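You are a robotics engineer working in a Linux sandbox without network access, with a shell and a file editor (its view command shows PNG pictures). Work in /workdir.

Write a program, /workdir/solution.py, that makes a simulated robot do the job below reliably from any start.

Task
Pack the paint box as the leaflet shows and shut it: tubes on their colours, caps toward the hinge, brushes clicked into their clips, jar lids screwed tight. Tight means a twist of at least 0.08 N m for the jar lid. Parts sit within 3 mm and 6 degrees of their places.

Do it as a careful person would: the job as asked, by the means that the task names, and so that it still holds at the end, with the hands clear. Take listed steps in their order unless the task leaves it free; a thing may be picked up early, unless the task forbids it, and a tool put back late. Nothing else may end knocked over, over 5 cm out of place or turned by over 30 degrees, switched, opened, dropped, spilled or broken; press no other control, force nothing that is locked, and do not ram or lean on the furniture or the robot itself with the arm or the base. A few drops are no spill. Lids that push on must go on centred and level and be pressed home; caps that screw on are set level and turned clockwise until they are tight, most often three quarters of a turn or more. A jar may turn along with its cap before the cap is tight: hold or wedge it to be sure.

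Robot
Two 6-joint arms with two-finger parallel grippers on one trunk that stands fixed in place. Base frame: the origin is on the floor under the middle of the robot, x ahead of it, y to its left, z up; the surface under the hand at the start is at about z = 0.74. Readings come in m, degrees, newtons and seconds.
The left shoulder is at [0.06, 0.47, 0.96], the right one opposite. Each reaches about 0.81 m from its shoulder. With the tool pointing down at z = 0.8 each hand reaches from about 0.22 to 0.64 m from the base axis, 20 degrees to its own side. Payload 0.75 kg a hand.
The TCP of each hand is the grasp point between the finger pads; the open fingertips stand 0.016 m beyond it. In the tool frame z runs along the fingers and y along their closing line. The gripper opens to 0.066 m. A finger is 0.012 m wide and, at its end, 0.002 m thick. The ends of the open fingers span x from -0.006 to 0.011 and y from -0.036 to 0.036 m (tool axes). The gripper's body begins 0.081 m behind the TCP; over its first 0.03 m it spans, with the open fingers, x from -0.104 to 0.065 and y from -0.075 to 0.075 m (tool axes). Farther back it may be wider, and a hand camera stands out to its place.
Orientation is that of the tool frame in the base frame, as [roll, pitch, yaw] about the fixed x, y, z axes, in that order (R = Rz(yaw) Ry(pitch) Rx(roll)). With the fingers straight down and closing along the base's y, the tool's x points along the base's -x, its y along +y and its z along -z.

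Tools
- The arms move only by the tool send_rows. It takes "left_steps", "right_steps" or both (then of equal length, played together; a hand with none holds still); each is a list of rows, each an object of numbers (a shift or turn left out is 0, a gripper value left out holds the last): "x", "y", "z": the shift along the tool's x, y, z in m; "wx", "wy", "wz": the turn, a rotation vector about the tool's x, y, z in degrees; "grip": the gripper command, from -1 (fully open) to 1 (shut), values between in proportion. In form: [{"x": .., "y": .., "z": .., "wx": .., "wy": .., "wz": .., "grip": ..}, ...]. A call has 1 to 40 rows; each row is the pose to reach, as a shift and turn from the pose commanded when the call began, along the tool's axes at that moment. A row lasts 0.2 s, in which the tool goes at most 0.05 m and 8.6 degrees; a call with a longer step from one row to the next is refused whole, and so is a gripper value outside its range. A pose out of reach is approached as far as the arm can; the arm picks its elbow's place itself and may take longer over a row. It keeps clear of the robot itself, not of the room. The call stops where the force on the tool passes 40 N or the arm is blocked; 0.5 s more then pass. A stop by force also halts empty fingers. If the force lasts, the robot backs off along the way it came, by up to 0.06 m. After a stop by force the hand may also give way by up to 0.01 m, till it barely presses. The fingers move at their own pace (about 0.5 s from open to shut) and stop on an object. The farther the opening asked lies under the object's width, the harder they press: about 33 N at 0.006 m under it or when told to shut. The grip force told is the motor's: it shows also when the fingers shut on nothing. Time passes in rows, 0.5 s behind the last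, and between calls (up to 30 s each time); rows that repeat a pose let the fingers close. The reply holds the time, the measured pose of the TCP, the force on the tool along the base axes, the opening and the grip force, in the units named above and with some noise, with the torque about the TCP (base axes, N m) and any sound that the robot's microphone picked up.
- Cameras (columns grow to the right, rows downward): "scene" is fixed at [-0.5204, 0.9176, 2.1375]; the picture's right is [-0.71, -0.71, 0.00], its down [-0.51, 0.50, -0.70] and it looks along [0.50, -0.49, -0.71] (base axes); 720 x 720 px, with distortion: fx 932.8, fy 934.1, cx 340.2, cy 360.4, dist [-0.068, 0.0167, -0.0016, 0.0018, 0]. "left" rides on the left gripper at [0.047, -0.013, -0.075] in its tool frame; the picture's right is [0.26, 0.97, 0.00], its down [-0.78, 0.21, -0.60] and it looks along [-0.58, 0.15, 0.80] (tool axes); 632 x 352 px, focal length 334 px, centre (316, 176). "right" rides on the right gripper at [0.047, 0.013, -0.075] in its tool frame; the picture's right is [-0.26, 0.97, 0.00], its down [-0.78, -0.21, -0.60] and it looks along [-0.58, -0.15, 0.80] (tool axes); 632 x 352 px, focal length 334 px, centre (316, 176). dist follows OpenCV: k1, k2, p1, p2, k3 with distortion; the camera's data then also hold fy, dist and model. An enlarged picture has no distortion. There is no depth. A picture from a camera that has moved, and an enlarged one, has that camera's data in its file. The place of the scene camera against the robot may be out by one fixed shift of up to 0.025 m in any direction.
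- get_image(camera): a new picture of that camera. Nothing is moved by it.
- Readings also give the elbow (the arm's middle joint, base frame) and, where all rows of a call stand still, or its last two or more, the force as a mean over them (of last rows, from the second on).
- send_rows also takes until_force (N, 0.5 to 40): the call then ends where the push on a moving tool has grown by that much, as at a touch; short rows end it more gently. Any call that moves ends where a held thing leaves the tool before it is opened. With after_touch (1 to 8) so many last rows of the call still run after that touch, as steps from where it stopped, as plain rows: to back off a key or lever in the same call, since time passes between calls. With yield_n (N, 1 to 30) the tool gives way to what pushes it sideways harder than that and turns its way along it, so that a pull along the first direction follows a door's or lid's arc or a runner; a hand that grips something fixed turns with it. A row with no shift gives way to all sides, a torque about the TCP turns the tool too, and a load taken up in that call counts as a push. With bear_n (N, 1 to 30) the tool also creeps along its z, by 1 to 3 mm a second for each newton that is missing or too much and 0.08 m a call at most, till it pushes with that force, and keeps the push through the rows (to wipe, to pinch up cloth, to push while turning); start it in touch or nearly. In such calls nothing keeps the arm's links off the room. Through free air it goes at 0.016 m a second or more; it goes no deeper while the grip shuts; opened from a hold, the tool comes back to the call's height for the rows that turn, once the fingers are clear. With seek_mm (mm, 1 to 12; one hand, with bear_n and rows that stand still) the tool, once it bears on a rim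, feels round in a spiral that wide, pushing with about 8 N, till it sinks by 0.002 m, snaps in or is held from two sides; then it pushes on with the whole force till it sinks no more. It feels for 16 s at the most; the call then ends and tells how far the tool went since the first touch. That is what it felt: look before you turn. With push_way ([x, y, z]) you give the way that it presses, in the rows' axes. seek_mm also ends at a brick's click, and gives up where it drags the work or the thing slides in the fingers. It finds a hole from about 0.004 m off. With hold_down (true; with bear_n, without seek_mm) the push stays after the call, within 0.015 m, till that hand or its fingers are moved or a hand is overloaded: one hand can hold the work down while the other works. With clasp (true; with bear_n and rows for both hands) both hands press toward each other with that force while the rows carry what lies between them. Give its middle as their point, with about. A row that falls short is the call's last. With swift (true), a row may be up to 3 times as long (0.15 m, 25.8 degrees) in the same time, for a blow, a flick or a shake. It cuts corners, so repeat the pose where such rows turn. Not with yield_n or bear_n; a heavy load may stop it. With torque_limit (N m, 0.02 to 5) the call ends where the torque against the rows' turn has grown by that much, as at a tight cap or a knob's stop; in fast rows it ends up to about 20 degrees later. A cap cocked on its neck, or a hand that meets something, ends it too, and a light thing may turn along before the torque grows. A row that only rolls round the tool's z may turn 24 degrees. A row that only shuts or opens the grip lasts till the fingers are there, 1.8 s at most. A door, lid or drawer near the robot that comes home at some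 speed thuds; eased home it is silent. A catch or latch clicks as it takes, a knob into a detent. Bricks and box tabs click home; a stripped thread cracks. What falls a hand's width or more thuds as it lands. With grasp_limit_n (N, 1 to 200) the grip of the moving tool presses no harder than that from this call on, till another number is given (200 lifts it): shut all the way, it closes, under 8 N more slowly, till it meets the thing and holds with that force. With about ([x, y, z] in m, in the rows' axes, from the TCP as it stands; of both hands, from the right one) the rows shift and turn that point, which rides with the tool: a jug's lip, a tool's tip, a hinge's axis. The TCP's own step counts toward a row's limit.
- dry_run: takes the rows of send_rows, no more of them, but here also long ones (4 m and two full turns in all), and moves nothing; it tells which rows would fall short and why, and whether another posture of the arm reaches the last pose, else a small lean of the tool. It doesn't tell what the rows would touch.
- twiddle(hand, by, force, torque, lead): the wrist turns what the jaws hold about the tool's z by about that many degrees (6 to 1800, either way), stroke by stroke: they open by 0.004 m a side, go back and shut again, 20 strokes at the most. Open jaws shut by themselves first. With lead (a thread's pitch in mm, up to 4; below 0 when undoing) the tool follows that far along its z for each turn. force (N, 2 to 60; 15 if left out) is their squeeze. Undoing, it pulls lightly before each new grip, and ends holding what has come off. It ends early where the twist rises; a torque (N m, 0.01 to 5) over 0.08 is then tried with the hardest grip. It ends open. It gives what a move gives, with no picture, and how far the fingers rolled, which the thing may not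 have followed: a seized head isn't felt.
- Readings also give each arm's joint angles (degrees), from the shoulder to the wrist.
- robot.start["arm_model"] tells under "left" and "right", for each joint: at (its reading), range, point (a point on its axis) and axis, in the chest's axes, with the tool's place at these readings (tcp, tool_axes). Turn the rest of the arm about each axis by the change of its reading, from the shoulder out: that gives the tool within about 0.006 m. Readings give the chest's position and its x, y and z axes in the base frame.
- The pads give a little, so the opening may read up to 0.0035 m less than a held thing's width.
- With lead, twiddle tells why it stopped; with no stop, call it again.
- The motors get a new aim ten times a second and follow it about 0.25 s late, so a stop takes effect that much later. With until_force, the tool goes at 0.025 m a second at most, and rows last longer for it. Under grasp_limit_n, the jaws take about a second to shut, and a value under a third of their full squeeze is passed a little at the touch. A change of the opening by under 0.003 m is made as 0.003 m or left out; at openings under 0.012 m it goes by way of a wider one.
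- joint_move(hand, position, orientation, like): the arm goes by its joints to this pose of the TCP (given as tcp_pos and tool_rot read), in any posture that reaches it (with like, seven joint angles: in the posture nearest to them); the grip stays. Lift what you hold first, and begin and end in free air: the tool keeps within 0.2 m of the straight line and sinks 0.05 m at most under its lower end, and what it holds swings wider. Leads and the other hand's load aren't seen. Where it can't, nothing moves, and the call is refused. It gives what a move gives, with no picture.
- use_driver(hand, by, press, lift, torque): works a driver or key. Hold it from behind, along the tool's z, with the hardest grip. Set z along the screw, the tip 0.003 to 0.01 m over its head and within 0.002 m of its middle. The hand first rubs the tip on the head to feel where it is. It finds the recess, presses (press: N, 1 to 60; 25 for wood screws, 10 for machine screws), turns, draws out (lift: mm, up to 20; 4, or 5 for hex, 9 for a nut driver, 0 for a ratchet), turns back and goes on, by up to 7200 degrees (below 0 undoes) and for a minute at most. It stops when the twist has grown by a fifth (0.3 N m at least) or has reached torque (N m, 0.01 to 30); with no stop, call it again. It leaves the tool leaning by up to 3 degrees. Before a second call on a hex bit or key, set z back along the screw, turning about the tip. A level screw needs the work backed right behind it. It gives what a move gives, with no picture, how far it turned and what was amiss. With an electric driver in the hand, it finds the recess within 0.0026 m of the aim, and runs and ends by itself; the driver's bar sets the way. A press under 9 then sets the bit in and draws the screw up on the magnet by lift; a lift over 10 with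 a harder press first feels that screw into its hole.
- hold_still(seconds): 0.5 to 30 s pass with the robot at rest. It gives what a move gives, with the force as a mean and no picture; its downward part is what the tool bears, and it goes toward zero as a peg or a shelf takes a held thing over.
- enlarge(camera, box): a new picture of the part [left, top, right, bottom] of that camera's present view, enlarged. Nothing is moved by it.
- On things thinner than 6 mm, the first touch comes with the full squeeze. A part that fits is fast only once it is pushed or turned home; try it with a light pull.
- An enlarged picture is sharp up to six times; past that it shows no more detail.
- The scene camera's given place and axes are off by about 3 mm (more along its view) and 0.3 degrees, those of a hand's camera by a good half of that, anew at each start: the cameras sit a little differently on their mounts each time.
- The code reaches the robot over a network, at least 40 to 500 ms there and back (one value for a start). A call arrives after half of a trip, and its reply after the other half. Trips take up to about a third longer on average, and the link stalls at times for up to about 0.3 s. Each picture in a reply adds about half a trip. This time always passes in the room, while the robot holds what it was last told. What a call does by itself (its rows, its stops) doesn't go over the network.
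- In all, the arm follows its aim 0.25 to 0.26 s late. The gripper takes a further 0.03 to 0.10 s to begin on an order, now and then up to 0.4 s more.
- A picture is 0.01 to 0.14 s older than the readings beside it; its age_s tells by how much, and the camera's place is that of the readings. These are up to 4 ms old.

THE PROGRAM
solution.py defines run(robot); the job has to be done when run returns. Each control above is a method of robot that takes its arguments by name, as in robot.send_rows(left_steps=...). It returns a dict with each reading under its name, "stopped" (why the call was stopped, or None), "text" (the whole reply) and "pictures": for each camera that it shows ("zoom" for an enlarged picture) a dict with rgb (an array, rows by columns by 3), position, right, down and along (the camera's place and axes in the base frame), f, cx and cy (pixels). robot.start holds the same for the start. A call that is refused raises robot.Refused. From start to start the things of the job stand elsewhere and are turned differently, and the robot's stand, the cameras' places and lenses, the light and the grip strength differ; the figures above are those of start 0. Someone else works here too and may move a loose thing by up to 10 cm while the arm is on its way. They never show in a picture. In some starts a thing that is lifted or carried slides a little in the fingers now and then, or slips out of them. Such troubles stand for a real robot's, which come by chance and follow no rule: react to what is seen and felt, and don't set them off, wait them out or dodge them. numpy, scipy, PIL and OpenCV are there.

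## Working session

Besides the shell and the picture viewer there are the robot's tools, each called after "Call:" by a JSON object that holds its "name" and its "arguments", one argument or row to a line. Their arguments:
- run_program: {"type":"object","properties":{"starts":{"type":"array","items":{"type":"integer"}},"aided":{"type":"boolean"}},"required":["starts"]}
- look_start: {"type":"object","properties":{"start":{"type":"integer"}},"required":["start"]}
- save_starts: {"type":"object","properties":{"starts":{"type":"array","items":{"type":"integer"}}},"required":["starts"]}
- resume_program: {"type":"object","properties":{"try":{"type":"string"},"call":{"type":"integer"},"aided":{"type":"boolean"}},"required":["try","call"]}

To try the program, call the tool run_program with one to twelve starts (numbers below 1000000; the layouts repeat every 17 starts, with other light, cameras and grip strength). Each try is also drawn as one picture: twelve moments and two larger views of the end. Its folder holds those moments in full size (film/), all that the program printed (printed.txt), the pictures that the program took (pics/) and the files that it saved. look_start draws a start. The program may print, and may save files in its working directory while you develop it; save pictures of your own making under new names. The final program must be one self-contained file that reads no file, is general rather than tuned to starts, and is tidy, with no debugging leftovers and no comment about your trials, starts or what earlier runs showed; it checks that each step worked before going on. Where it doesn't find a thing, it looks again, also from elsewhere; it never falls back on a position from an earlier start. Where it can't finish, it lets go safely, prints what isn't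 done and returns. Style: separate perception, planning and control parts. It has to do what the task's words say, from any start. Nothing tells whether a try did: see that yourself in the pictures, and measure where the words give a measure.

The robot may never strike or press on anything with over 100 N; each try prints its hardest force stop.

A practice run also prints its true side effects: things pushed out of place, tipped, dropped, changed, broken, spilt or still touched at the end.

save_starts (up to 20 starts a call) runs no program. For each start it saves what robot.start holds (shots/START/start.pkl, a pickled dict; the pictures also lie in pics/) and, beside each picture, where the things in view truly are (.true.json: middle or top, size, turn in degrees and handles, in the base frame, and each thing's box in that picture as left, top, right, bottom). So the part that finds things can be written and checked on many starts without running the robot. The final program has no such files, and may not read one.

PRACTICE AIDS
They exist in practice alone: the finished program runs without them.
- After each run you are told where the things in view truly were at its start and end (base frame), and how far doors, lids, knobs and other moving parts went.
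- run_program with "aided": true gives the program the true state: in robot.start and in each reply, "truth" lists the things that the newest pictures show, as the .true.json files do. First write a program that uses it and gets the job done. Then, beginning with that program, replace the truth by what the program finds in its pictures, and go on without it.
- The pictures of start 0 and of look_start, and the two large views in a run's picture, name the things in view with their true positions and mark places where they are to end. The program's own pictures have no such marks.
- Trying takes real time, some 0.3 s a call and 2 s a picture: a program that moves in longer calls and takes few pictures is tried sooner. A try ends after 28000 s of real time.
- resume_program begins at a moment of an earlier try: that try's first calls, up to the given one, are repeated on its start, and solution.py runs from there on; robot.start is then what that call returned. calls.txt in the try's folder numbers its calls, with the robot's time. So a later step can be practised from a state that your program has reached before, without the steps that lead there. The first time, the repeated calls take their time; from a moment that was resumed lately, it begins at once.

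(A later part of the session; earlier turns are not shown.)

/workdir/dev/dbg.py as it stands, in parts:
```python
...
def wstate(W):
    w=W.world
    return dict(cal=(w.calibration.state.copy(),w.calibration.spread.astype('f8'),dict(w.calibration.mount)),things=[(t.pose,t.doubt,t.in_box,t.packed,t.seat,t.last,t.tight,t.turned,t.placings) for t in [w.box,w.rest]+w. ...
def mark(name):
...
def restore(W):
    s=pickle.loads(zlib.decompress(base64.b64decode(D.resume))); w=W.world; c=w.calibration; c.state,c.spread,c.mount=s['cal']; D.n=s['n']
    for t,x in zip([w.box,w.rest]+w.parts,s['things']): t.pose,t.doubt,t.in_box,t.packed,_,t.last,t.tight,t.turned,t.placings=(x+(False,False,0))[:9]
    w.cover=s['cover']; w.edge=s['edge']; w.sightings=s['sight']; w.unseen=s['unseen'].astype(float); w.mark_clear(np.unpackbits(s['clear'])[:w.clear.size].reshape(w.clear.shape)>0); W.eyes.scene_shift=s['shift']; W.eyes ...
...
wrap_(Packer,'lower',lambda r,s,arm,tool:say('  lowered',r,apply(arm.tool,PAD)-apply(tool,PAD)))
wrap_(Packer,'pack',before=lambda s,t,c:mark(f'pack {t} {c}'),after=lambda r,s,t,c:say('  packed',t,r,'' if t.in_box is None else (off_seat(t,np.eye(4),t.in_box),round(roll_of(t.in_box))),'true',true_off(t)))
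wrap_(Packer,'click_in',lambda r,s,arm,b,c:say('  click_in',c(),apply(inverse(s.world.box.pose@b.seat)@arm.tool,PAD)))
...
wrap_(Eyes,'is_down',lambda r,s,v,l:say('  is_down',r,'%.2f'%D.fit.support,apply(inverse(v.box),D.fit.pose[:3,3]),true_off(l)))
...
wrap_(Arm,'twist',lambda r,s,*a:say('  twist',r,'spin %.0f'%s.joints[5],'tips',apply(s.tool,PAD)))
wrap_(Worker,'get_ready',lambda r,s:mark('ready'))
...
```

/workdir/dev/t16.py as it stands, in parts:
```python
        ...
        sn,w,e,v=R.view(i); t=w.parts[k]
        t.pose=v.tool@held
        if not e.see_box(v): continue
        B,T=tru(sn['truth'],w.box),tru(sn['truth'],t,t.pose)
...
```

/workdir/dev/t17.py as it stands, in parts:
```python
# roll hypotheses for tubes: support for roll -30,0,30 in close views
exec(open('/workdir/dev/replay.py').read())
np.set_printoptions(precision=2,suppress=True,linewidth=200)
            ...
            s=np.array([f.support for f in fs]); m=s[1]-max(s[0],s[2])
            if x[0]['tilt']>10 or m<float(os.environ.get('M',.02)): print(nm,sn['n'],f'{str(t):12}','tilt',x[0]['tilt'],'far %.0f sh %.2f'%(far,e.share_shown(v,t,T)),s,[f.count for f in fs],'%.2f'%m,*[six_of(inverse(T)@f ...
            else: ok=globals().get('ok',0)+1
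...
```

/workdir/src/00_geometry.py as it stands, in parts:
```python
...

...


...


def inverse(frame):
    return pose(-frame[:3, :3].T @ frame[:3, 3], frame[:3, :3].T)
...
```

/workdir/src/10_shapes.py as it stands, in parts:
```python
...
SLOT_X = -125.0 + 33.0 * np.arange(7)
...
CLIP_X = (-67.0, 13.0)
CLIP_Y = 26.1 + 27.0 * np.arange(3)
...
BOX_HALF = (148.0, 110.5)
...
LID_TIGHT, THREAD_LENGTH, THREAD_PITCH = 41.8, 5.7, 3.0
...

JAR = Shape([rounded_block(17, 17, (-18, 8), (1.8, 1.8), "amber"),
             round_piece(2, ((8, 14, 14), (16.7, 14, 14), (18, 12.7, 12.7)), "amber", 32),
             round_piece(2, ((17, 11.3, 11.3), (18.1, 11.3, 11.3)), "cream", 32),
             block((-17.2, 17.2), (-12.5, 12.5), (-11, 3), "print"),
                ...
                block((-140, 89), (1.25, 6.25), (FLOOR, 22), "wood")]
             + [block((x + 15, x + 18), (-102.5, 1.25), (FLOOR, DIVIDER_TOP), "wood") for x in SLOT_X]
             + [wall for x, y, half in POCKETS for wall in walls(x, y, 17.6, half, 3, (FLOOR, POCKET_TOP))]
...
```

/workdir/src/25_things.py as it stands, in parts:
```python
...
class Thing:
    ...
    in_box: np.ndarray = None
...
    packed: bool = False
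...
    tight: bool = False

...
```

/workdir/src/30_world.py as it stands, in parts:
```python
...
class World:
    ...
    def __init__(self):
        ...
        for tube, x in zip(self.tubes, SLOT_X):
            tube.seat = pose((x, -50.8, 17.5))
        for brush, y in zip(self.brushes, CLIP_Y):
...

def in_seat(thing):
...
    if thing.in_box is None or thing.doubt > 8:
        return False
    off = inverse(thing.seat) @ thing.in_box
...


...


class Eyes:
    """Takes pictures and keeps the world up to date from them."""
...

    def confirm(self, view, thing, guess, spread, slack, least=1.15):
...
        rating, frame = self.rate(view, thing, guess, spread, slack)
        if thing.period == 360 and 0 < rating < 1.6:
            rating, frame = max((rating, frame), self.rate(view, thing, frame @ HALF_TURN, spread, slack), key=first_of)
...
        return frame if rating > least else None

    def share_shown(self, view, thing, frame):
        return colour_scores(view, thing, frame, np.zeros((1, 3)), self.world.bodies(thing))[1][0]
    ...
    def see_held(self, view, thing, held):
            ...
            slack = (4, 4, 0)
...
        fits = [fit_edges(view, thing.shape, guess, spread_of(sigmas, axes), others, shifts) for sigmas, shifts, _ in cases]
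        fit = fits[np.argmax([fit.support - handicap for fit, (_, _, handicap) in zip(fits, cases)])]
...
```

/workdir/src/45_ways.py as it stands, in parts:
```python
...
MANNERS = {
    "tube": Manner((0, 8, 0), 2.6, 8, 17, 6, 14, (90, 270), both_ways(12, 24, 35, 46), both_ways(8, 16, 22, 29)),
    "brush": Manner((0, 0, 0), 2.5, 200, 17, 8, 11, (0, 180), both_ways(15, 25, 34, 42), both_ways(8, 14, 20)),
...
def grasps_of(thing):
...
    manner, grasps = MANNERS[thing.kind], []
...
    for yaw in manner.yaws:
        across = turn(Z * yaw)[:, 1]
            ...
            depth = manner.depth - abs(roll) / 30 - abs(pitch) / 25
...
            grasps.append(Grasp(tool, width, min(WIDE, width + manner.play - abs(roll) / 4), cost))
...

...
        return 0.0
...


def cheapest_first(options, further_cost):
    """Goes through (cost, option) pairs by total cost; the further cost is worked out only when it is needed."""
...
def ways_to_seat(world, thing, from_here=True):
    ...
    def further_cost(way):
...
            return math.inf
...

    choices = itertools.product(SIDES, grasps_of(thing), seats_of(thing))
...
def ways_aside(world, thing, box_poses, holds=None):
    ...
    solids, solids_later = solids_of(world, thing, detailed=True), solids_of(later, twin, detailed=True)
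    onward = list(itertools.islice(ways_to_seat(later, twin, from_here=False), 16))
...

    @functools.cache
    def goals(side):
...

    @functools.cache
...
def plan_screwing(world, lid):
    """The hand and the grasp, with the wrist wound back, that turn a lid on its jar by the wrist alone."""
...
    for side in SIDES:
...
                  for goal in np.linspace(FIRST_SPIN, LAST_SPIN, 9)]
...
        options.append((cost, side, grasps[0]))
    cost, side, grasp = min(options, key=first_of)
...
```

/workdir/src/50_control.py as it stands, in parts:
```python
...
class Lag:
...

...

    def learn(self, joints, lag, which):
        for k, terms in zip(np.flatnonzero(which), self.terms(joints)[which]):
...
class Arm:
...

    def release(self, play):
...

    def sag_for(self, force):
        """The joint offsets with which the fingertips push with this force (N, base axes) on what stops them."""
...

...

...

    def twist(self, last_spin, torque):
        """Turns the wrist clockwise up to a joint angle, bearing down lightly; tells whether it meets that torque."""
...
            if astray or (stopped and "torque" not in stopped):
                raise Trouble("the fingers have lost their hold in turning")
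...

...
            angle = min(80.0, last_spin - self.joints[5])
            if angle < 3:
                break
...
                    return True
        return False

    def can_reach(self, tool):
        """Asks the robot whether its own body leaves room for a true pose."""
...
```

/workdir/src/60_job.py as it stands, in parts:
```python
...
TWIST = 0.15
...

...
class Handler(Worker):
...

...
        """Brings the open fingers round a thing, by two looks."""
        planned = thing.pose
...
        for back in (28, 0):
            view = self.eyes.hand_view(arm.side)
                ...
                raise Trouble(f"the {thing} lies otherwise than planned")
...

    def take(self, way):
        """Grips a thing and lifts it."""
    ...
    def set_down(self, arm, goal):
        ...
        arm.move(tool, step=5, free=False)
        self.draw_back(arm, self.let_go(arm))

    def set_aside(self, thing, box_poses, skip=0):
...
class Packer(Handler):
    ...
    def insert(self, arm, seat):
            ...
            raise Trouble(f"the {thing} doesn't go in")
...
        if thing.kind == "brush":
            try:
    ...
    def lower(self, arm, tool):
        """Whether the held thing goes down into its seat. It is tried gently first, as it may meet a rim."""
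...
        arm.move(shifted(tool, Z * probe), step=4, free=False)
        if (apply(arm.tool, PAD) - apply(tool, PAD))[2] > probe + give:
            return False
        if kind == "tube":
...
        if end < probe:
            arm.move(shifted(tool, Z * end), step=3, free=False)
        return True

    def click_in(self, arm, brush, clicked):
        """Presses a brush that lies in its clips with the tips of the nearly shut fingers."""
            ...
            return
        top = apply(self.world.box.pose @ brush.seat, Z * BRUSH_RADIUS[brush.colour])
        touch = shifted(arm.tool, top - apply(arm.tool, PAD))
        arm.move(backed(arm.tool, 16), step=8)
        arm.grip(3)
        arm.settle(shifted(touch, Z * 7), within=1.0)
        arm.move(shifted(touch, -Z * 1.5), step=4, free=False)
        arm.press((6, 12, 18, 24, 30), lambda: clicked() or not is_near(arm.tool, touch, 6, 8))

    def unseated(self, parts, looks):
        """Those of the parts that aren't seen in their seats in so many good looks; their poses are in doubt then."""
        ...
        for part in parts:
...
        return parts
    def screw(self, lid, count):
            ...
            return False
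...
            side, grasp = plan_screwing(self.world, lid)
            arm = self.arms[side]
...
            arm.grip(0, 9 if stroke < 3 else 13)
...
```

```bash
cd /workdir; cp -r src tmp/src_031; cat > tmp/e1.py <<'E'
exec(open('/workdir/dev/ed.py').read())
# geometry
rep('00','''def inverse(frame):''','''def rolled(frame, angle):
    """A pose turned about its own y axis."""
    return frame @ pose(rotation=turn(Y * angle))


def roll_of(frame):
    return -math.degrees(math.asin(frame[2, 0]))


def inverse(frame):''')
rep('10','FLOOR, RIM, POCKET_TOP, REST_HEIGHT = 8.0, 36.0, 19.0, 12.0','FLOOR, DIVIDER_TOP, POCKET_TOP, RIM, REST_HEIGHT = 8.0, 17.0, 19.0, 36.0, 12.0')
rep('10','(FLOOR, 17), "wood") for x in SLOT_X]','(FLOOR, DIVIDER_TOP), "wood") for x in SLOT_X]')
rep('25','''    packed: bool = False
    tight: bool = False''','''    placings: int = 0
    packed: bool = False
    turned: bool = False
    tight: bool = False''')
rep('30','pose((x, -51.0, 17.5))','pose((x, -50.8, 17.5))')
cut('30','def in_seat(thing):','class Eyes:','''def in_seat(thing):
    """Whether a thing has been seen in its seat: with room to spare at first, within bounds after many placings.
    A lid need only be near, as the fingers centre it before they turn it."""
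    if thing.in_box is None or thing.doubt > 8:
        return False
    off = inverse(thing.seat) @ thing.in_box
    x, y, z = off[:3, 3]
    if thing.kind == "lid":
        return math.hypot(x, y) < (2.6 if thing.tight else 12 if thing.turned else 5) and z < 5
    if thing.kind == "tube":
        y = np.clip(y, *TUBE_PLAY)
    distance, angle, roll = (2.6, 4.5, 15) if thing.placings < 4 else (3.2, 6, 45)
    return math.hypot(x, y) < distance and z < 3 and abs(wrap(yaw_of(off), thing.period)) < angle and abs(roll_of(off)) < roll


def over_jar(world, lid):
    """A lid's pose if it were level on its jar, which has a little play in its pocket."""
    off = np.clip(lid.in_box[:2, 3] - lid.seat[:2, 3], -0.6, 0.6)
    return world.box.pose @ level_pose(*(lid.seat[:2, 3] + off), lid.in_box[2, 3], yaw_of(lid.in_box))


''')
rep('10','''CLIP_X = (-67.0, 13.0)''','''TUBE_PLAY = (-2.4, 3.0)
CLIP_X = (-67.0, 13.0)''')
cut('30','    def confirm(self','    def share_shown','''    def confirm(self, view, thing, guess, spread, slack, least=1.15):
        """The thing's pose near the guess, either way round, or None. A tube may have rolled onto a flank."""
        rating, frame = self.rate(view, thing, guess, spread, slack)
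        if thing.period == 360 and 0 < rating < 1.6:
            rating, frame = max((rating, frame), self.rate(view, thing, frame @ HALF_TURN, spread, slack), key=first_of)
        if thing.kind == "tube" and norm(guess[:3, 3] - view.eye) < 260 and self.share_shown(view, thing, guess) > 0.65:
            start = frame if rating else guess
            better, other = max((self.rate(view, thing, rolled(start, roll), spread, slack) for roll in (30, -30)), key=first_of)
            if better > rating + 0.08:
                rating, frame = better, other
        return frame if rating > least else None

''')
cut('30','        cases = (((1.5, 0.5','        fits = [fit_edges','''        deep = 0.4 if thing.kind == "brush" else 1.5
        cases = (((1.5, 0.5, 0.4, 0.2, 0.2, 0.7), None, 0), ((5, 0.5, deep, 0.2, 0.6, 0.7), slack, 0.015),
                 ((5, 0.7, 2, 0.5, 5, 2), slack, 0.1))
''')
# ways
rep('45','Manner((0, 8, 0), 3.0, 8, 17, 4, 14, (90, 270), both_ways(12, 24, 35, 46), both_ways(8, 16, 22, 29))','Manner((0, 8, 0), 2.6, 8, 17, 6, 14, (90, 270), both_ways(12, 24, 35, 46), both_ways(8, 16, 22, 29))')
rep('45','''    manner, grasps = MANNERS[thing.kind], []
''','''    """The ways to hold a thing; those on a tube that has rolled are set as if it hadn't."""
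    manner, grasps = MANNERS[thing.kind], []
    upright = rolled(np.eye(4), -roll_of(thing.pose) if thing.kind == "tube" and thing.pose is not None else 0)
''')
rep('45','tool = tool_on(manner.point, depth, yaw, pitch, roll)','tool = upright @ tool_on(manner.point, depth, yaw, pitch, roll)')
rep('45','''def cheapest_first(''','''def drop_height(thing, tool, width):
    """How high over its seat a tube is let go, so that no fingertip is caught between the dividers."""
    if thing.kind != "tube":
        return 0.0
    tips = apply(tool, grid(FINGER_LINES[2, :, 0], (-width / 2 - 2, width / 2 + 2), PAD[2:]))
    return max(1.5, TABLE + DIVIDER_TOP - 0.6 - tips[:, 2].min())


def cheapest_first(''')
rep('45','''        cost = taking(way.side, way.grasp)
        if cost < math.inf:
            cost += putting_strain(way.side, thing, world.box.pose @ way.goal, way.grasp, solids)
        return cost
''','''        goal = world.box.pose @ way.goal
        drop = drop_height(thing, goal @ way.grasp.tool, way.grasp.width)
        if drop > 5.6 or taking(way.side, way.grasp) == math.inf:
            return math.inf
        putting = putting_strain(way.side, thing, shifted(goal, Z * drop), way.grasp, solids)
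        return taking(way.side, way.grasp) + putting + drop ** 2 / 3
''')
rep('45','''    onward = list(itertools.islice(ways_to_seat(later, twin, from_here=False), 16))

    @functools.cache
    def goals(side):
        return free_poses(world, thing, (side, onward[0].side if onward else side), box_poses)
''','''    onward = list(itertools.islice(ways_to_seat(later, twin, from_here=False), 16))
    roll = roll_of(thing.pose) if thing.kind == "tube" else 0

    @functools.cache
    def goals(side):
        spots = free_poses(world, thing, (side, onward[0].side if onward else side), box_poses)
        return spots + [rolled(spot, math.copysign(30, roll)) for spot in spots if abs(roll) > 15]
''')
rep('45','''    solids, options = solids_of(world, lid, detailed=True), []
    for side in SIDES:
        spin = joints_at(side, lid.pose @ tool_on((0, 0, 0), 0, 0))[5]
        grasps = [Grasp(tool_on((0, 0, 0), 0.5, spin - goal) @ pose(2 * X), 34, 46, 0)
                  for goal in np.linspace(FIRST_SPIN, LAST_SPIN, 9)]
        tools = [backed(lid.pose @ grasps[0].tool, BACK)] + [lid.pose @ grasp.tool for grasp in grasps]
        cost = strain(side, tools, hand_balls(40), solids) + norm(lid.pose[:3, 3] - SHOULDER[side]) / 30
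''','''    solids, frame, options = solids_of(world, lid, detailed=True), over_jar(world, lid), []
    opening = min(62, 46 + 2 * norm((lid.pose - frame)[:2, 3]))
    for side in SIDES:
        spin = joints_at(side, frame @ tool_on((0, 0, 0), 0, 0))[5]
        grasps = [Grasp(tool_on((0, 0, 0), 0.5, spin - goal) @ pose(2 * X), 34, opening, 0)
                  for goal in np.linspace(FIRST_SPIN, LAST_SPIN, 9)]
        tools = [backed(frame @ grasps[0].tool, BACK)] + [frame @ grasp.tool for grasp in grasps]
        cost = strain(side, tools, hand_balls(40), solids) + norm(frame[:3, 3] - SHOULDER[side]) / 30
''')
# control
rep('50','''    def learn(self, joints, lag, which):''','''    def by_gravity(self, joints):
        return (self.terms(joints) * self.factors)[:, ::2].sum(1)

    def learn(self, joints, lag, which):''')
cut('50','    def release(self, play):','    def sag_for','''    def release(self, play):
        self.grip(min(WIDE, self.opening + play))

''')
cut('50','    def twist(self','    def can_reach','''    def lean(self, force):
        """Aims so that the arm, its friction aside, bears down with this force where it stands."""
        aim = self.joints + self.lag.by_gravity(self.joints) + self.sag_for(-Z * force)
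        self.shift_aim(aim - joints_at(self.side, self.aim), 1)

    def spin(self, angle, **options):
        """Turns the wrist alone; tells why it was stopped, if it was."""
        return self.shift_aim(np.eye(6)[5] * angle, max(2, math.ceil(abs(angle) / 6.7)), **options)["stopped"]

    def twist(self, last_spin, torque):
        """Turns the wrist clockwise up to a joint angle, bearing down lightly; tells whether it meets that torque."""
        def resists(angle, **options):
            stopped = self.spin(angle, expect_stop=True, **options)
            astray = np.abs(apply(self.tool, PAD * Z) - axis + 1.5 * Z).max() > 6.5 or abs(self.opening - width) > 2.5
            if astray or (stopped and "torque" not in stopped):
                raise Trouble("the fingers have lost their hold in turning")
            return bool(stopped) or -self.tool[:3, 2] @ self.link.readings[f"{self.side}_wrist_torque"] > torque

        axis, width = apply(self.tool, PAD * Z), self.opening
        self.lean(4)
        for _ in range(10):
            angle = min(80.0, last_spin - self.joints[5])
            if angle < 3:
                break
            if resists(angle, torque_limit=torque):
                self.lean(4)
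                holds_firm = sum([resists(3.3) for _ in range(4)][1:]) >= 2
                self.lean(4)
                if holds_firm:
                    return True
        return False

''')
# job
rep('60','NUDGES = ((0, 0), (0, 0), (1.3, 0), (-1.3, 0), (0, 1.1), (0, -1.1), (2.3, 0), (-2.3, 0))','NUDGES = ((0, 0),) * 3 + ((1, 0), (-1, 0), (0, 0.9), (0, -0.9), (0, 0), (1.8, 0), (-1.8, 0), (0, 1.6), (0, -1.6))')
rep('60','''    def come_in(self, arm, thing, grasp):
        """Brings the open fingers round a thing, by two looks."""
        planned = thing.pose
        self.travel(arm, backed(planned @ grasp.tool, BACK), grasp.opening)
''','''    def come_in(self, arm, thing, grasp, frame_of=lambda world, thing: thing.pose):
        """Brings the open fingers round a thing, by two looks."""
        planned = thing.pose
        self.travel(arm, backed(frame_of(self.world, thing) @ grasp.tool, BACK), grasp.opening)
''')
rep('60','arm.settle(backed(thing.pose @ grasp.tool, back), within=1.2)\n\n    def take','arm.settle(backed(frame_of(self.world, thing) @ grasp.tool, back), within=1.2)\n\n    def take')
rep('60','''        self.let_go(arm)
        if thing.kind == "brush":''','''        self.let_go(arm).placings += 1
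        if thing.kind == "brush":''')
cut('60','        kind = arm.load.kind\n','    def click_in','''        kind, tool = arm.load.kind, shifted(tool, Z * drop_height(arm.load, tool, arm.width))
        probe, end, give = {"tube": (0, 0, 3), "brush": (0, 0, 2.8), "lid": (1, -1, 3)}.get(kind, (7.5, 0, 1.9))
        arm.move(shifted(tool, Z * probe), step=4, free=False)
        if (apply(arm.tool, PAD) - apply(tool, PAD))[2] > probe + give:
            return False
        if kind == "tube":
            arm.settle(tool, within=1.1, tries=2)
        if end < probe:
            arm.move(shifted(tool, Z * end), step=3, free=False)
        return True

''')
cut('60','        for stroke in range(5):','    def inspect','''        for stroke in range(6):
            side, grasp = plan_screwing(self.world, lid)
            arm = self.arms[side]
            self.come_in(arm, lid, grasp, over_jar)
            if norm((lid.pose - over_jar(self.world, lid))[:2, 3]) > 0.9:
                self.centre_lid(arm, grasp)
            arm.grip(0, 9 if stroke < 3 else 13)
            if abs(arm.opening - grasp.width) > 4:
                raise Trouble("the hand has missed the lid")
            first_spin, lid.turned = arm.joints[5], True
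            resisted = arm.twist(LAST_SPIN, TWIST)
            sunk = Z * THREAD_PITCH * (first_spin - arm.joints[5]) / 360
            self.world.put(lid, shifted(over_jar(self.world, lid), sunk), 5)
            arm.release(9)
            arm.move(backed(arm.tool, 45), step=10, free=False)
            arm.set_aim()
            if resisted:
                view = self.eyes.hand_view(side)
                lid.tight = self.eyes.see_box(view) and self.eyes.is_down(view, lid)
                if lid.tight:
                    break
        return lid.tight

    def centre_lid(self, arm, grasp):
        """Pinches a lid crosswise to the grasp, which brings it over its jar's neck that way too."""
        arm.lean(0)
        arm.spin(90)
        arm.grip(0, 9)
        arm.grip(grasp.opening)
        arm.spin(-90)

''')
rep('60','''            part.packed, part.doubt = False, 15''','''            part.packed, part.tight, part.doubt = False, False, 15''')
rep('dev/dbg.py',"wrap_(Arm,'twist'","wrap_(Arm,'spin',lambda r,s,a,**k:say('     spin %.0f'%a,r,'at %.0f'%s.joints[5],apply(s.tool,PAD*Z),'open %.1f'%s.opening,s.link.readings[s.side+'_wrist_torque']))\nwrap_(Arm,'twist'")
rep('dev/dbg.py',"t.packed,t.seat,t.last,t.tight) for","t.packed,t.seat,t.last,t.tight,t.turned,t.placings) for")
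rep('dev/dbg.py',"t.packed,_,t.last,t.tight=(x+(False,))[:7]","t.packed,_,t.last,t.tight,t.turned,t.placings=(x+(False,False,0))[:9]")
rep('dev/dbg.py',"'' if t.in_box is None else off_seat(t,np.eye(4),t.in_box),'true',true_off(t)))","'' if t.in_box is None else (off_seat(t,np.eye(4),t.in_box),round(roll_of(t.in_box))),'true',true_off(t)))")
E
python3 tmp/e1.py && dev/mk.sh && cat > dev/t18.py <<'E'
# see() on tubes: detected roll against the true tilt
exec(open('/workdir/dev/replay.py').read())
import collections; C=collections.Counter()
for name in sys.argv[1:]:
    nm,a,b=name.split(':'); R=Run(nm+'*')
    for i,sn in enumerate(R.snaps):
        if sn['cam']=='scene' or sn['file'] is None or not int(a)<=sn['n']<=int(b): continue
        sn,w,e,v=R.view(i); e.see_box(v)
        B=tru(sn['truth'],w.box)
        if B is None: continue
        for t in w.tubes:
            x=[x for x in sn['truth'] if x['name']==tname(t)]
            if not x or sn['held'][sn['cam']][0]==w.parts.index(t): continue
            T=w.box.pose@inverse(B)@tpose(x[0]); T=level_pose(*T[:3,3],yaw_of(T)); far=norm(T[:3,3]-v.eye)
            if far>260 or e.share_shown(v,t,T)<.65: continue
            w.put(t,T,5); ok=e.see(v,t); r=round(roll_of(t.pose)); good=ok and (abs(r)>15)==(x[0]['tilt']>15); C[x[0]['tilt']>15,good]+=1
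            if not good: print(nm,sn['n'],t,'tilt',x[0]['tilt'],'far %.0f sh %.2f'%(far,e.share_shown(v,t,T)),ok,r)
print(C)
E
(python3 dev/t18.py 031_start12:40:520 029_start12:40:450 > tmp/o1.txt 2>&1 &) ; python3 dev/t18.py 031_start0:90:700 029_start0:140:450; sleep 20; cat tmp/o1.txt
```

```text
Counter({(False, True): 98})
031_start12 82 white tube tilt 30 far 170 sh 0.87 True 0
031_start12 105 white tube tilt 30 far 170 sh 0.82 True 0
031_start12 384 orange tube tilt 30 far 251 sh 1.00 True 0
031_start12 457 orange tube tilt 30 far 250 sh 1.00 True 0
Counter({(False, True): 64, (True, True): 24, (True, False): 4})
```

```bash
cd /workdir; cat > tmp/t.py <<'E'
exec(open('/workdir/dev/replay.py').read())
np.set_printoptions(precision=1,suppress=True,linewidth=200)
R=Run('031_start12*')
_r=Eyes.rate
def rate(s,v,t,g,sp,sl):
    r,f=_r(s,v,t,g,sp,sl); fit=fit_edges(v,t.shape,g,sp,s.world.bodies(t),sl); print('   roll %.0f rating %.2f sup %.2f'%(roll_of(g),r,fit.support),six_of(inverse(T)@f)); return r,f
Eyes.rate=rate
for n,k in ((82,0),(105,0),(384,2),(457,2)):
    sn,w,e,v=R.view(R.index(n)); e.see_box(v); t=w.tubes[k]; B=tru(sn['truth'],w.box); x=[x for x in sn['truth'] if x['name']==tname(t)]
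    T=w.box.pose@inverse(B)@tpose(x[0]); T=level_pose(*T[:3,3],yaw_of(T)); w.put(t,T,5); print(n); e.see(v,t)
E
python3 tmp/t.py
```

```text
82
   roll -0 rating 1.39 sup 0.74 [-1.   1.1  0.5 -0.   0.  -2.4]
   roll -0 rating 0.00 sup 0.50 [  -0.3    4.4    0.5   -0.    -0.  -178.9]
   roll 30 rating 1.37 sup 0.77 [-0.8  1.2  0.3  0.8 30.  -1.9]
   roll -30 rating 1.43 sup 0.78 [ -0.2   0.9   1.   -1.3 -29.9   0.3]
105
   roll -0 rating 1.21 sup 0.62 [-0.6 -0.5  0.5 -0.  -0.   3. ]
   roll 0 rating 1.23 sup 0.61 [   1.1    2.5    0.5    0.     0.  -177.2]
   roll 30 rating 0.00 sup 0.58 [  -0.9    1.5   -0.7   45.3    0.1 -168.8]
   roll -30 rating 0.00 sup 0.46 [   0.1    2.1    1.1  -45.6   -0.5 -170. ]
384
   roll -0 rating 1.31 sup 0.73 [-1.7 -0.9  0.5 -0.  -0.   0.9]
   roll 0 rating 0.00 sup 0.31 [ -3.1   3.3   0.5   0.    0.  175. ]
   roll 30 rating 1.27 sup 0.79 [-2.5 -1.   1.  -0.6 30.  -0.7]
   roll -30 rating 1.37 sup 0.81 [ -1.3  -0.9   0.7   0.4 -30.    0.2]
457
   roll -0 rating 1.29 sup 0.71 [-2.  -0.7  0.5 -0.  -0.   1.7]
   roll 0 rating 0.00 sup 0.36 [ -2.3   3.6   0.5   0.   -0.  177.1]
   roll 30 rating 1.21 sup 0.72 [-2.3 -0.8  0.7 -1.1 30.  -1. ]
   roll -30 rating 1.27 sup 0.75 [ -1.9  -0.7   0.5   0.5 -30.    1.3]
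```

```bash
cd /workdir; cat > tmp/e.py <<'E'
exec(open('/workdir/dev/ed.py').read())
cut('30','    def confirm(self','    def share_shown','''    def confirm(self, view, thing, guess, spread, slack, least=1.15):
        """The thing's pose near the guess, or None. It may lie the other way round, and a tube may have rolled."""
        def best_of(frames, handicap):
            ratings = [self.rate(view, thing, each, spread, slack) for each in frames]
            return max([best] + [(rating - handicap, frame) for rating, frame in ratings], key=first_of)

        best = self.rate(view, thing, guess, spread, slack)
        if thing.kind == "tube" and norm(guess[:3, 3] - view.eye) < 260 and self.share_shown(view, thing, guess) > 0.65:
            best = best_of([rolled(guess, 30), rolled(guess, -30)], 0.05)
        if thing.period == 360 and 0 < best[0] < 1.6:
            best = best_of([best[1] @ HALF_TURN], 0.15 if thing.in_box is not None else 0)
        return best[1] if best[0] > least else None

''')
E
python3 tmp/e.py; (python3 dev/t18.py 031_start12:40:520 029_start12:40:450 > tmp/o1.txt 2>&1 &) ; python3 dev/t18.py 031_start0:40:700 029_start0:40:450; sleep 15; cat tmp/o1.txt; dev/seg.sh 031_start12 490 530 220
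```

```text
Counter({(False, True): 98})
031_start12 457 orange tube tilt 30 far 250 sh 1.00 True 0
Counter({(False, True): 64, (True, True): 27, (True, False): 1})
[491] boxfit None 0.93 612 [ 0.1 -0.1 1.5 -0.4 -0.1 -0.4] err [ 0.5 -1. 1.5 -0.1]
[491] ===== pack red brush 0 t=1260 real=972
[491] take red brush right [ 397.8 -202.3 755.5] tilt 28 [28. 46. 81. 21. 74. 6.]
[494] ok red brush sup 0.99 n 145 col 0.87 sh 0.58 [ 396.9 -199.4 755.5] err [-0.1 -0.4 -0.5 0.1]
[495] settled [ 0.4 0.8 -0.4] 0.2
[496] ok red brush sup 0.98 n 205 col 0.87 sh 0.65 [ 396.9 -199.2 755.5] err [-0.1 -0.2 -0.5 0. ]
[497] settled [ 0.4 0.8 -0.5] 0.3
[498] grip 0.0 -> 6.0
[501] boxfit None 0.93 567 [-0.2 -0.2 1.8 -0.6 -0. -0.5] err [ 0.3 -0.8 1.8 -0.2]
[502] boxfit right 0.77 506 [ 0.5 0.2 0.5 0.1 0. -0.2] err [ 0.7 -1.4 0.5 0.1]
[502] held 1.00 41 [ 0. -0.2 -0. 0. -0. -0.1] est [ 0.2 0.5 42.3 0.3] true [ 0.3 1.2 43.5 0. ] tilt 1
[505] settled [-1.4 -0.9 -2.5] 0.3
[506] boxfit right 0.75 390 [-0.1 0.1 0.3 0.1 0. -0.1] err [ 0.6 -0.8 0.3 0.2]
[506] held 1.00 37 [-0. -0. 0. 0. -0. -0.] est [ 1.4 -1.5 15.6 -0.3] true [ 1.2 -0.9 16.5 0. ] tilt 1
[509] settled [-1. -0.3 -0.9] 0.4
[510] lowered True [ 0.2 -1.1 -0.8]
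[511] grip 14.0 -> 14.1
[513] grip 3.0 -> 3.9
[516] settled [-0.3 -0.1 -0.6] 0.4
[519] ! send_rows ['heard: snap']
[520] click_in True [-1. -0.3 3.6]
[521] ! send_rows ['stopped in row 4 (right hand): the held thing left the tool; the commanded pose is now the measured one']
[521] PRINT Trying anew: stopped in row 4 (right hand): the held thing left the tool; the commanded pose is now the measured one.
[521] PRINT CAPPED
[521] PRINT calls 521 pics 181 real 1012 cpu 199 sim 1307.3
```

```bash
cd /workdir; cat > tmp/e.py <<'E'
exec(open('/workdir/dev/ed.py').read())
rep('60','''        top = apply(self.world.box.pose @ brush.seat, Z * BRUSH_RADIUS[brush.colour])
        touch = shifted(arm.tool, top - apply(arm.tool, PAD))
        arm.move(backed(arm.tool, 16), step=8)
        arm.grip(3)
''','''        radius = BRUSH_RADIUS[brush.colour]
        touch = shifted(arm.tool, apply(self.world.box.pose @ brush.seat, Z * radius) - apply(arm.tool, PAD))
        arm.move(backed(arm.tool, 16), step=8)
        arm.grip(radius - 0.3)
''')
rep('60','''not is_near(arm.tool, touch, 6, 8))
''','''not is_near(arm.tool, touch, 6, 8))
        arm.move(shifted(arm.tool, Z * 12), step=6, free=False, expect_stop=True)
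''')
rep('10','''JAR = Shape([rounded_block(17, 17, (-18, 8), (1.8, 1.8), "amber"),
             round_piece(2, ((8, 14, 14), (16.7, 14, 14), (18, 12.7, 12.7)), "amber", 32),
             round_piece(2, ((17, 11.3, 11.3), (18.1, 11.3, 11.3)), "cream", 32),''','''JAR = Shape([rounded_block(16.75, 16.75, (-17.8, 8), (1.8, 1.8), "amber"),
             round_piece(2, ((8, 13.8, 13.8), (16.7, 13.8, 13.8), (18, 12.5, 12.5)), "amber", 32),
             round_piece(2, ((17, 11.15, 11.15), (18.1, 11.15, 11.15)), "cream", 32),''')
rep('dev/t16.py',"        t.pose=v.tool@held\n","        if t.kind not in os.environ.get('K',t.kind): continue\n        t.pose=v.tool@held\n")
E
python3 tmp/e.py; K=jar python3 dev/t16.py 031_start0 029_start0 029_start12
```

```text
031_start0  567 jar          [-0.3  0.7  1.6] [-1.2  0.5  1. ] [-1.1  0.6  0.6] [-1.   0.6  0.6] [-1.1  0.5  0.6]
031_start0  599 jar          [-0.6  0.7  1. ] [-0.8  0.4  0.6] [-0.7  0.4  0.5] [-0.7  0.4  0.5] [-0.7  0.5  0.5]
031_start0  671 jar          [-0.1  0.5  1.2] [-0.   0.2  0.8] [0.1 0.2 0.7] [0.1 0.2 0.6] [0.1 0.2 0.7]
029_start12  553 jar          [-0.3  0.2  2.6] [-1.6 -0.1  2.4] [-1.8 -0.1  2.2] [-1.7 -0.1  1.9] [-1.7 -0.   1.8]
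029_start12  576 jar          [-0.1  0.8  1.7] [-0.7  0.4  0.9] [-0.4  0.5  0.4] [-0.4  0.5  0.3] [-0.4  0.5  0.3]
029_start12  646 jar          [-0.2  0.7  2.3] [-1.1  0.3  1.5] [-0.8  0.4  0.8] [-0.8  0.4  0.7] [-0.7  0.4  0.7]
jar 6 mean [-0.3  0.6  1.7] [-0.9  0.3  1.2] [-0.8  0.3  0.9] [-0.7  0.3  0.8] [-0.7  0.3  0.8] 
      rms [0.3 0.6 1.8] [1.  0.4 1.3] [1.  0.4 1.1] [0.9 0.4 0.9] [0.9 0.4 0.9]
```

```bash
cd /workdir; dev/mk.sh dev/dbg.py dev/r0.py
```

```text
(no output)
```

Call:
{"name": "run_program", "arguments": {
  "starts": [12,0],
  "aided": true
}}

```text
start 12: the program ran to its end; ended at 1052 s after 610 calls; force stops 0; side effects: none; picture: runs/032_start12/film.png
truly, at the start (base frame, m): paint box middle [0.365, 0.074, 0.758], turned -88.0 degrees; white paint tube middle [0.475, 0.276, 0.749], turned 85.0 degrees; yellow paint tube middle [0.418, 0.38, 0.749], turned 34.0 degrees; orange paint tube middle [0.67, 0.205, 0.749], turned 138.0 degrees; red paint tube middle [0.273, 0.345, 0.749], turned 79.0 degrees; purple paint tube middle [0.316, 0.284, 0.749], turned 91.0 degrees; blue paint tube middle [0.37, 0.542, 0.749], turned 99.0 degrees; green paint tube middle [0.27, 0.489, 0.749], turned 177.0 degrees; wax jar middle [0.538, -0.27, 0.758], turned -81.0 degrees; wax jar middle [0.32, -0.278, 0.758], turned -111.0 degrees; tack tin middle [0.412, -0.335, 0.759], turned 166.0 degrees; red paint brush middle [0.397, -0.199, 0.756], turned 9.0 degrees; blue paint brush middle [0.386, -0.133, 0.756], turned 9.0 degrees; black paint brush middle [0.392, -0.166, 0.757], turned 9.0 degrees; jar lid middle [0.285, -0.334, 0.745], turned 3.0 degrees; jar lid middle [0.241, -0.255, 0.745], turned 28.0 degrees
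truly, at the end (base frame, m): paint box middle [0.364, 0.075, 0.758], turned -88.0 degrees; white paint tube middle [0.319, 0.197, 0.757], turned -88.0 degrees; yellow paint tube middle [0.321, 0.165, 0.757], turned -88.0 degrees; orange paint tube middle [0.323, 0.134, 0.757], turned -88.0 degrees; red paint tube middle [0.325, 0.1, 0.757], turned -88.0 degrees; purple paint tube middle [0.324, 0.067, 0.757], turned -88.0 degrees; blue paint tube middle [0.326, 0.034, 0.757], turned -88.0 degrees; green paint tube middle [0.326, 0.0, 0.757], turned -88.0 degrees; blue paint brush middle [0.427, 0.105, 0.766], turned -88.0 degrees; black paint brush middle [0.454, 0.106, 0.766], turned -88.0 degrees
The paint box is packed and shut.
calls 610 pics 143 real 881 cpu 74 sim 1052.1

start 0: the program ran to its end; ended at 1366 s after 814 calls; force stops 0; side effects: none; picture: runs/032_start0/film.png
truly, at the start (base frame, m): paint box middle [0.456, 0.005, 0.758], turned -85.0 degrees; white paint tube middle [0.344, 0.23, 0.749], turned -82.0 degrees; yellow paint tube middle [0.417, 0.464, 0.749], turned -140.0 degrees; orange paint tube middle [0.328, 0.295, 0.749], turned -104.0 degrees; red paint tube middle [0.486, 0.217, 0.749], turned 64.0 degrees; purple paint tube middle [0.286, 0.435, 0.749], turned -111.0 degrees; blue paint tube middle [0.657, 0.185, 0.749], turned -137.0 degrees; green paint tube middle [0.656, 0.316, 0.749], turned 27.0 degrees; wax jar middle [0.578, -0.452, 0.758], turned 82.0 degrees; wax jar middle [0.283, -0.132, 0.758], turned 108.0 degrees; tack tin middle [0.275, -0.285, 0.759], turned -4.0 degrees; red paint brush middle [0.435, -0.259, 0.756], turned 0.0 degrees; blue paint brush middle [0.435, -0.192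, 0.756], turned 0.0 degrees; black paint brush middle [0.435, -0.225, 0.757], turned 0.0 degrees; jar lid middle [0.592, -0.242, 0.745], turned -50.0 degrees; jar lid middle [0.398, -0.336, 0.745], turned 125.0 degrees
truly, at the end (base frame, m): paint box middle [0.357, 0.025, 0.758], turned -88.0 degrees; white paint tube middle [0.313, 0.147, 0.757], turned -89.0 degrees; yellow paint tube middle [0.314, 0.115, 0.757], turned -88.0 degrees; orange paint tube middle [0.315, 0.082, 0.757], turned -88.0 degrees; red paint tube middle [0.316, 0.049, 0.757], turned -89.0 degrees; purple paint tube middle [0.318, 0.016, 0.757], turned -88.0 degrees; blue paint tube middle [0.318, -0.017, 0.757], turned -88.0 degrees; green paint tube middle [0.319, -0.051, 0.757], turned -89.0 degrees
The paint box is packed and shut.
calls 814 pics 196 real 1157 cpu 114 sim 1366.3
```

```bash
cd /workdir; for r in 032_start12 032_start0; do python3 dev/sum.py $r 5000; echo; done
```

```text
032_start12 ready t=100 | [44]survey  | [339]x3 packed tin True (array([-0.4, -0. , -0. , -0.1]), 0) true [-0.6 1.3 0. 0. ] tilt 0 | [398]x3 packed jar True (array([-0. , -0.7, 0. , -1.3]), 0) true [-0. 0.2 0. 0. ] tilt 0 | [543]!the fingers have lost their hold in turning. | [597]heard: thud'] | shut True | [610]The paint box is packed and shut. | [610]calls 610 pics 143 real 881 cpu 74 sim 1052.1 


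032_start0 ready t=86 | [48]survey black brush | [48]aside jar | [98]drag [374.4 24.3] -88 | [156]!the orange tube is not where it was. | [191]x1 packed orange tube False (array([-2.9, -1.2, 0. , 1.8]), 0) true [-3.5 -0.7 0.5 1. ] tilt 21 | [217]x1 packed orange tube True (array([ 0.9, -0.7, -0. , -0.6]), 0) true [-0.4 0.1 -0.5 0. ] tilt 30 | [243]x1 packed red tube False (array([ 5. , 0.6, 0. , -1.2]), 0) true [ 3.6 0.9 -0.5 -2. ] tilt 30 | [247]!the red tube lies otherwise than planned. | [260]!the red tube is not in the hand. | [273]!the red tube lies otherwise than planned. | [362]aside red tube | [379]x0 packed red tube False true [-187.9 75.6 -8.5 178. ] tilt 30 | [560]x7 packed tin True (array([ 0.2, 0.5, -0. , -0.4]), 0) true [0.4 0.2 0. 0. ] tilt 0 | [800]heard: thud'] | shut True | [814]The paint box is packed and shut. | [814]calls 814 pics 196 real 1157 cpu 114 sim 1366.3 
```

View /workdir/runs/032_start12/film.png

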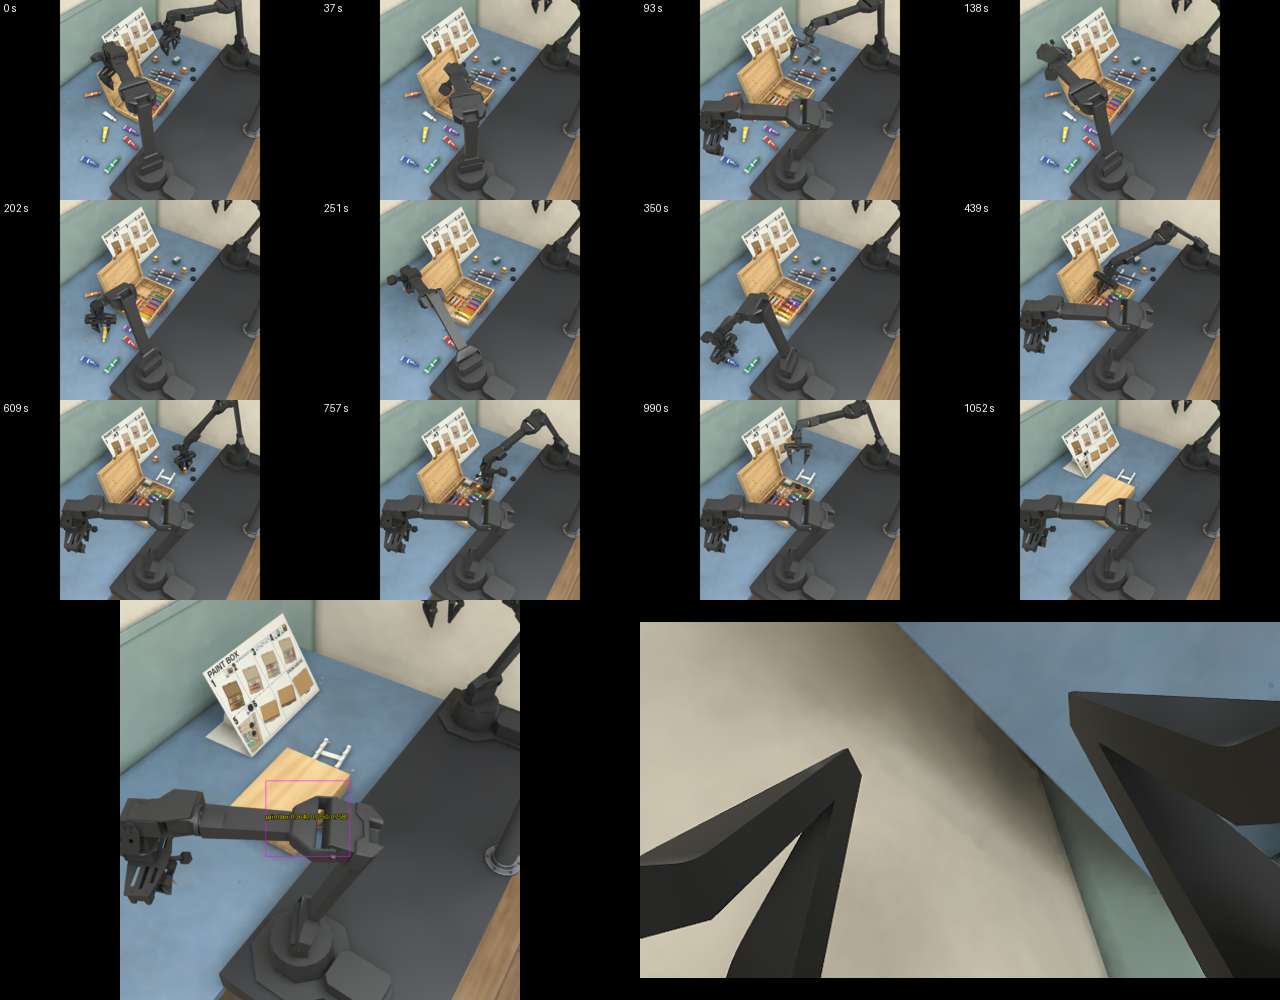

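```bash
cd /workdir; dev/seg.sh 032_start12 425 610 190 | grep -v -E "boxfit|ok lid|settled" | cut -c1-190
```

```text
[430] grip 0.0 -> 33.0
[432] spin 80 None at -79 [310.8 -45.1 784. ] open 33.0 [-0.11, 0.07, 0.08]
[433] spin 80 None at 1 [311.3 -45.4 784. ] open 33.0 [-0.21, 0.17, 0.02]
[434] spin 80 None at 81 [311.1 -45.3 783.7] open 33.0 [-0.09, 0.16, 0.04]
[435] spin 73 None at 154 [311.2 -45.8 783.7] open 33.0 [0.15, -0.06, 0.04]
[435] twist False spin 154 tips [311.5 -42.6 783.7]
[436] grip 42.0 -> 42.0
[447] grip 0.0 -> 33.0
[449] spin 80 None at -79 [311.8 -45.4 783.8] open 33.0 [-0.03, 0.04, 0.02]
[450] spin 80 None at 1 [311.5 -45.6 783.3] open 33.0 [0.12, -0.12, 0.03]
[451] spin 80 None at 81 [310.9 -45.8 782.9] open 33.0 [0.18, -0.06, 0.06]
[452] spin 73 None at 154 [311.3 -46.1 783.1] open 33.0 [0.29, -0.09, 0.02]
[452] twist False spin 154 tips [311.6 -42.9 783.1]
[453] grip 42.0 -> 42.0
[462] grip 0.0 -> 32.7
[464] spin 80 None at -80 [310.7 -44.8 779.8] open 32.7 [0.41, -0.27, 0.13]
[465] spin 80 None at 0 [310.4 -47.3 779.5] open 33.0 [0.26, -0.11, 0.19]
[467] spin 3 None at 3 [309.8 -47.9 779.4] open 32.7 [0.18, -0.14, 0.24]
[468] spin 3 None at 6 [309.2 -48.4 779.5] open 32.4 [0.22, -0.12, 0.22]
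[469] spin 3 None at 9 [308.5 -48.5 778.7] open 32.4 [-0.29, 0.13, 0.29]
[470] spin 3 None at 13 [308.2 -48.6 778.3] open 32.4 [-0.32, 0.1, 0.22]
[471] twist True spin 12 tips [305.9 -51. 778.3]
[472] grip 41.4 -> 41.4
[475] is_down True 1.00 [116.9 -66.8 41.2] [ 0.1 1.2 -5.5 0. ] tilt 0
[475] screwed True [ 0.1 1.2 -5.5 0. ] tilt 0
[475] ===== pack lid 0 t=815 real=661
[476] take lid right [ 241.3 -258.7 745. ] tilt 12 [ 43. 22. 129. 13. 39. 32.]
[484] grip 0.0 -> 32.4
[488] held 0.94 69 [-0.1 -0.3 -0.1 -0. -0. -0. ] est [-0.2 0.3 43.8 -0. ] true [-1. 1.3 44.5 0. ] tilt 0
[492] held 0.99 67 [ 0.1 0.1 -0.1 -0. -0. -0. ] est [ 0.4 0.5 12.1 -0.2] true [-0. 1.2 12.5 0. ] tilt 0
[496] lowered True [-0.8 -0.3 -0.1]
[497] grip 42.4 -> 42.6
[500] packed lid True (array([-0.4, -0.5, -0.5, -0.5]), 0) true [-0. 0.2 -0.5 0. ] tilt 0
[500] ===== screw 0 t=848 real=691
[507] grip 0.0 -> 33.0
[509] spin 80 None at -79 [362.6 -42.4 785.9] open 33.0 [-0.13, 0.12, 0.02]
[510] spin 80 None at 1 [364. -43.1 785.8] open 33.0 [-0.18, 0.17, 0.04]
[511] spin 80 None at 81 [363.7 -43.3 785.7] open 33.0 [0.01, 0.05, 0.02]
[512] spin 73 None at 154 [363.6 -44. 785.1] open 33.0 [0.2, -0.14, 0.02]
[512] twist False spin 154 tips [364.1 -40.9 785.1]
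[513] grip 42.0 -> 42.0
[522] grip 0.0 -> 33.0
[524] spin 80 None at -79 [361.4 -42.7 781.5] open 33.0 [0.05, -0.16, 0.09]
[525] spin 80 None at 0 [363.7 -44.2 781.7] open 33.0 [-0.07, -0.02, 0.1]
[526] spin 80 None at 81 [362. -44.2 781.5] open 33.3 [0.24, -0.08, 0.03]
[527] spin 73 None at 154 [361.9 -45.6 781.2] open 33.3 [-0.08, -0.01, 0.07]
[527] twist False spin 154 tips [362.5 -42.4 781.1]
[528] grip 42.3 -> 42.3
[539] grip 0.0 -> 33.0
[541] spin 80 None at -80 [362.8 -42.9 781.4] open 33.0 [-0.19, 0.18, 0.11]
[542] spin 80 None at 1 [361.8 -46.6 780.5] open 32.7 [0.02, 0.1, 0.05]
[543] ! send_rows ['stopped in row 7 (right hand): the torque grew by the amount asked; the commanded pose is now the measured one']
[543] spin 80 stopped in row 7 (right hand): the torque grew by the amount asked; the commanded pose is now the measured one at 38 [352.7 -44.4 780.6] open 24.6 [0.11, -0.19, -0.12]
[543] PRINT Trying anew: the fingers have lost their hold in turning.
[543] recover resisted = arm.twist(LAST_SPIN, TWIST) File "solution.py", line 2585, in g r=f(s,*a,**k) File "solution.py", line 1988, in twist if resists(angle, torque_limit=torque): ~~~~~~~
[545] grip 32.6 -> 32.7
[548] ===== screw 1 t=949 real=786
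[557] grip 0.0 -> 33.0
[559] ! send_rows ['stopped in row 4 (right hand): the torque grew by the amount asked; the commanded pose is now the measured one']
[559] spin 80 stopped in row 4 (right hand): the torque grew by the amount asked; the commanded pose is now the measured one at -143 [363.5 -43.5 780.9] open 32.7 [-0.19, 0.18, -0.06]
[561] spin 3 None at -140 [363.4 -43.3 781.2] open 32.7 [-0.06, 0.08, 0.19]
[562] spin 3 None at -137 [363.3 -43.2 781.4] open 33.0 [-0.09, 0.12, 0.2]
[563] spin 3 None at -134 [363.2 -43.3 781.5] open 33.0 [0.0, 0.04, 0.22]
[564] spin 3 None at -130 [363.1 -43.2 781.6] open 33.0 [-0.1, 0.11, 0.22]
[565] twist True spin -130 tips [366.2 -43. 781.7]
[566] grip 42.0 -> 42.0
[569] is_down True 0.99 [116.7 -13.9 41.8] [-0. 1.2 -5.5 0. ] tilt 0
[569] screwed True [-0. 1.2 -5.5 0. ] tilt 0
[569] ===== inspect t=979 real=813
[574] inspected 
[574] ===== shut 0 t=990 real=822
[575] cover 105.0
[577] ease ('left', [-1, 195, 45, -1])
[597] ! send_rows ['heard: thud']
[600] cover 0.0
[609] shut True
[610] PRINT The paint box is packed and shut.
[610] PRINT calls 610 pics 143 real 881 cpu 74 sim 1052.1
```

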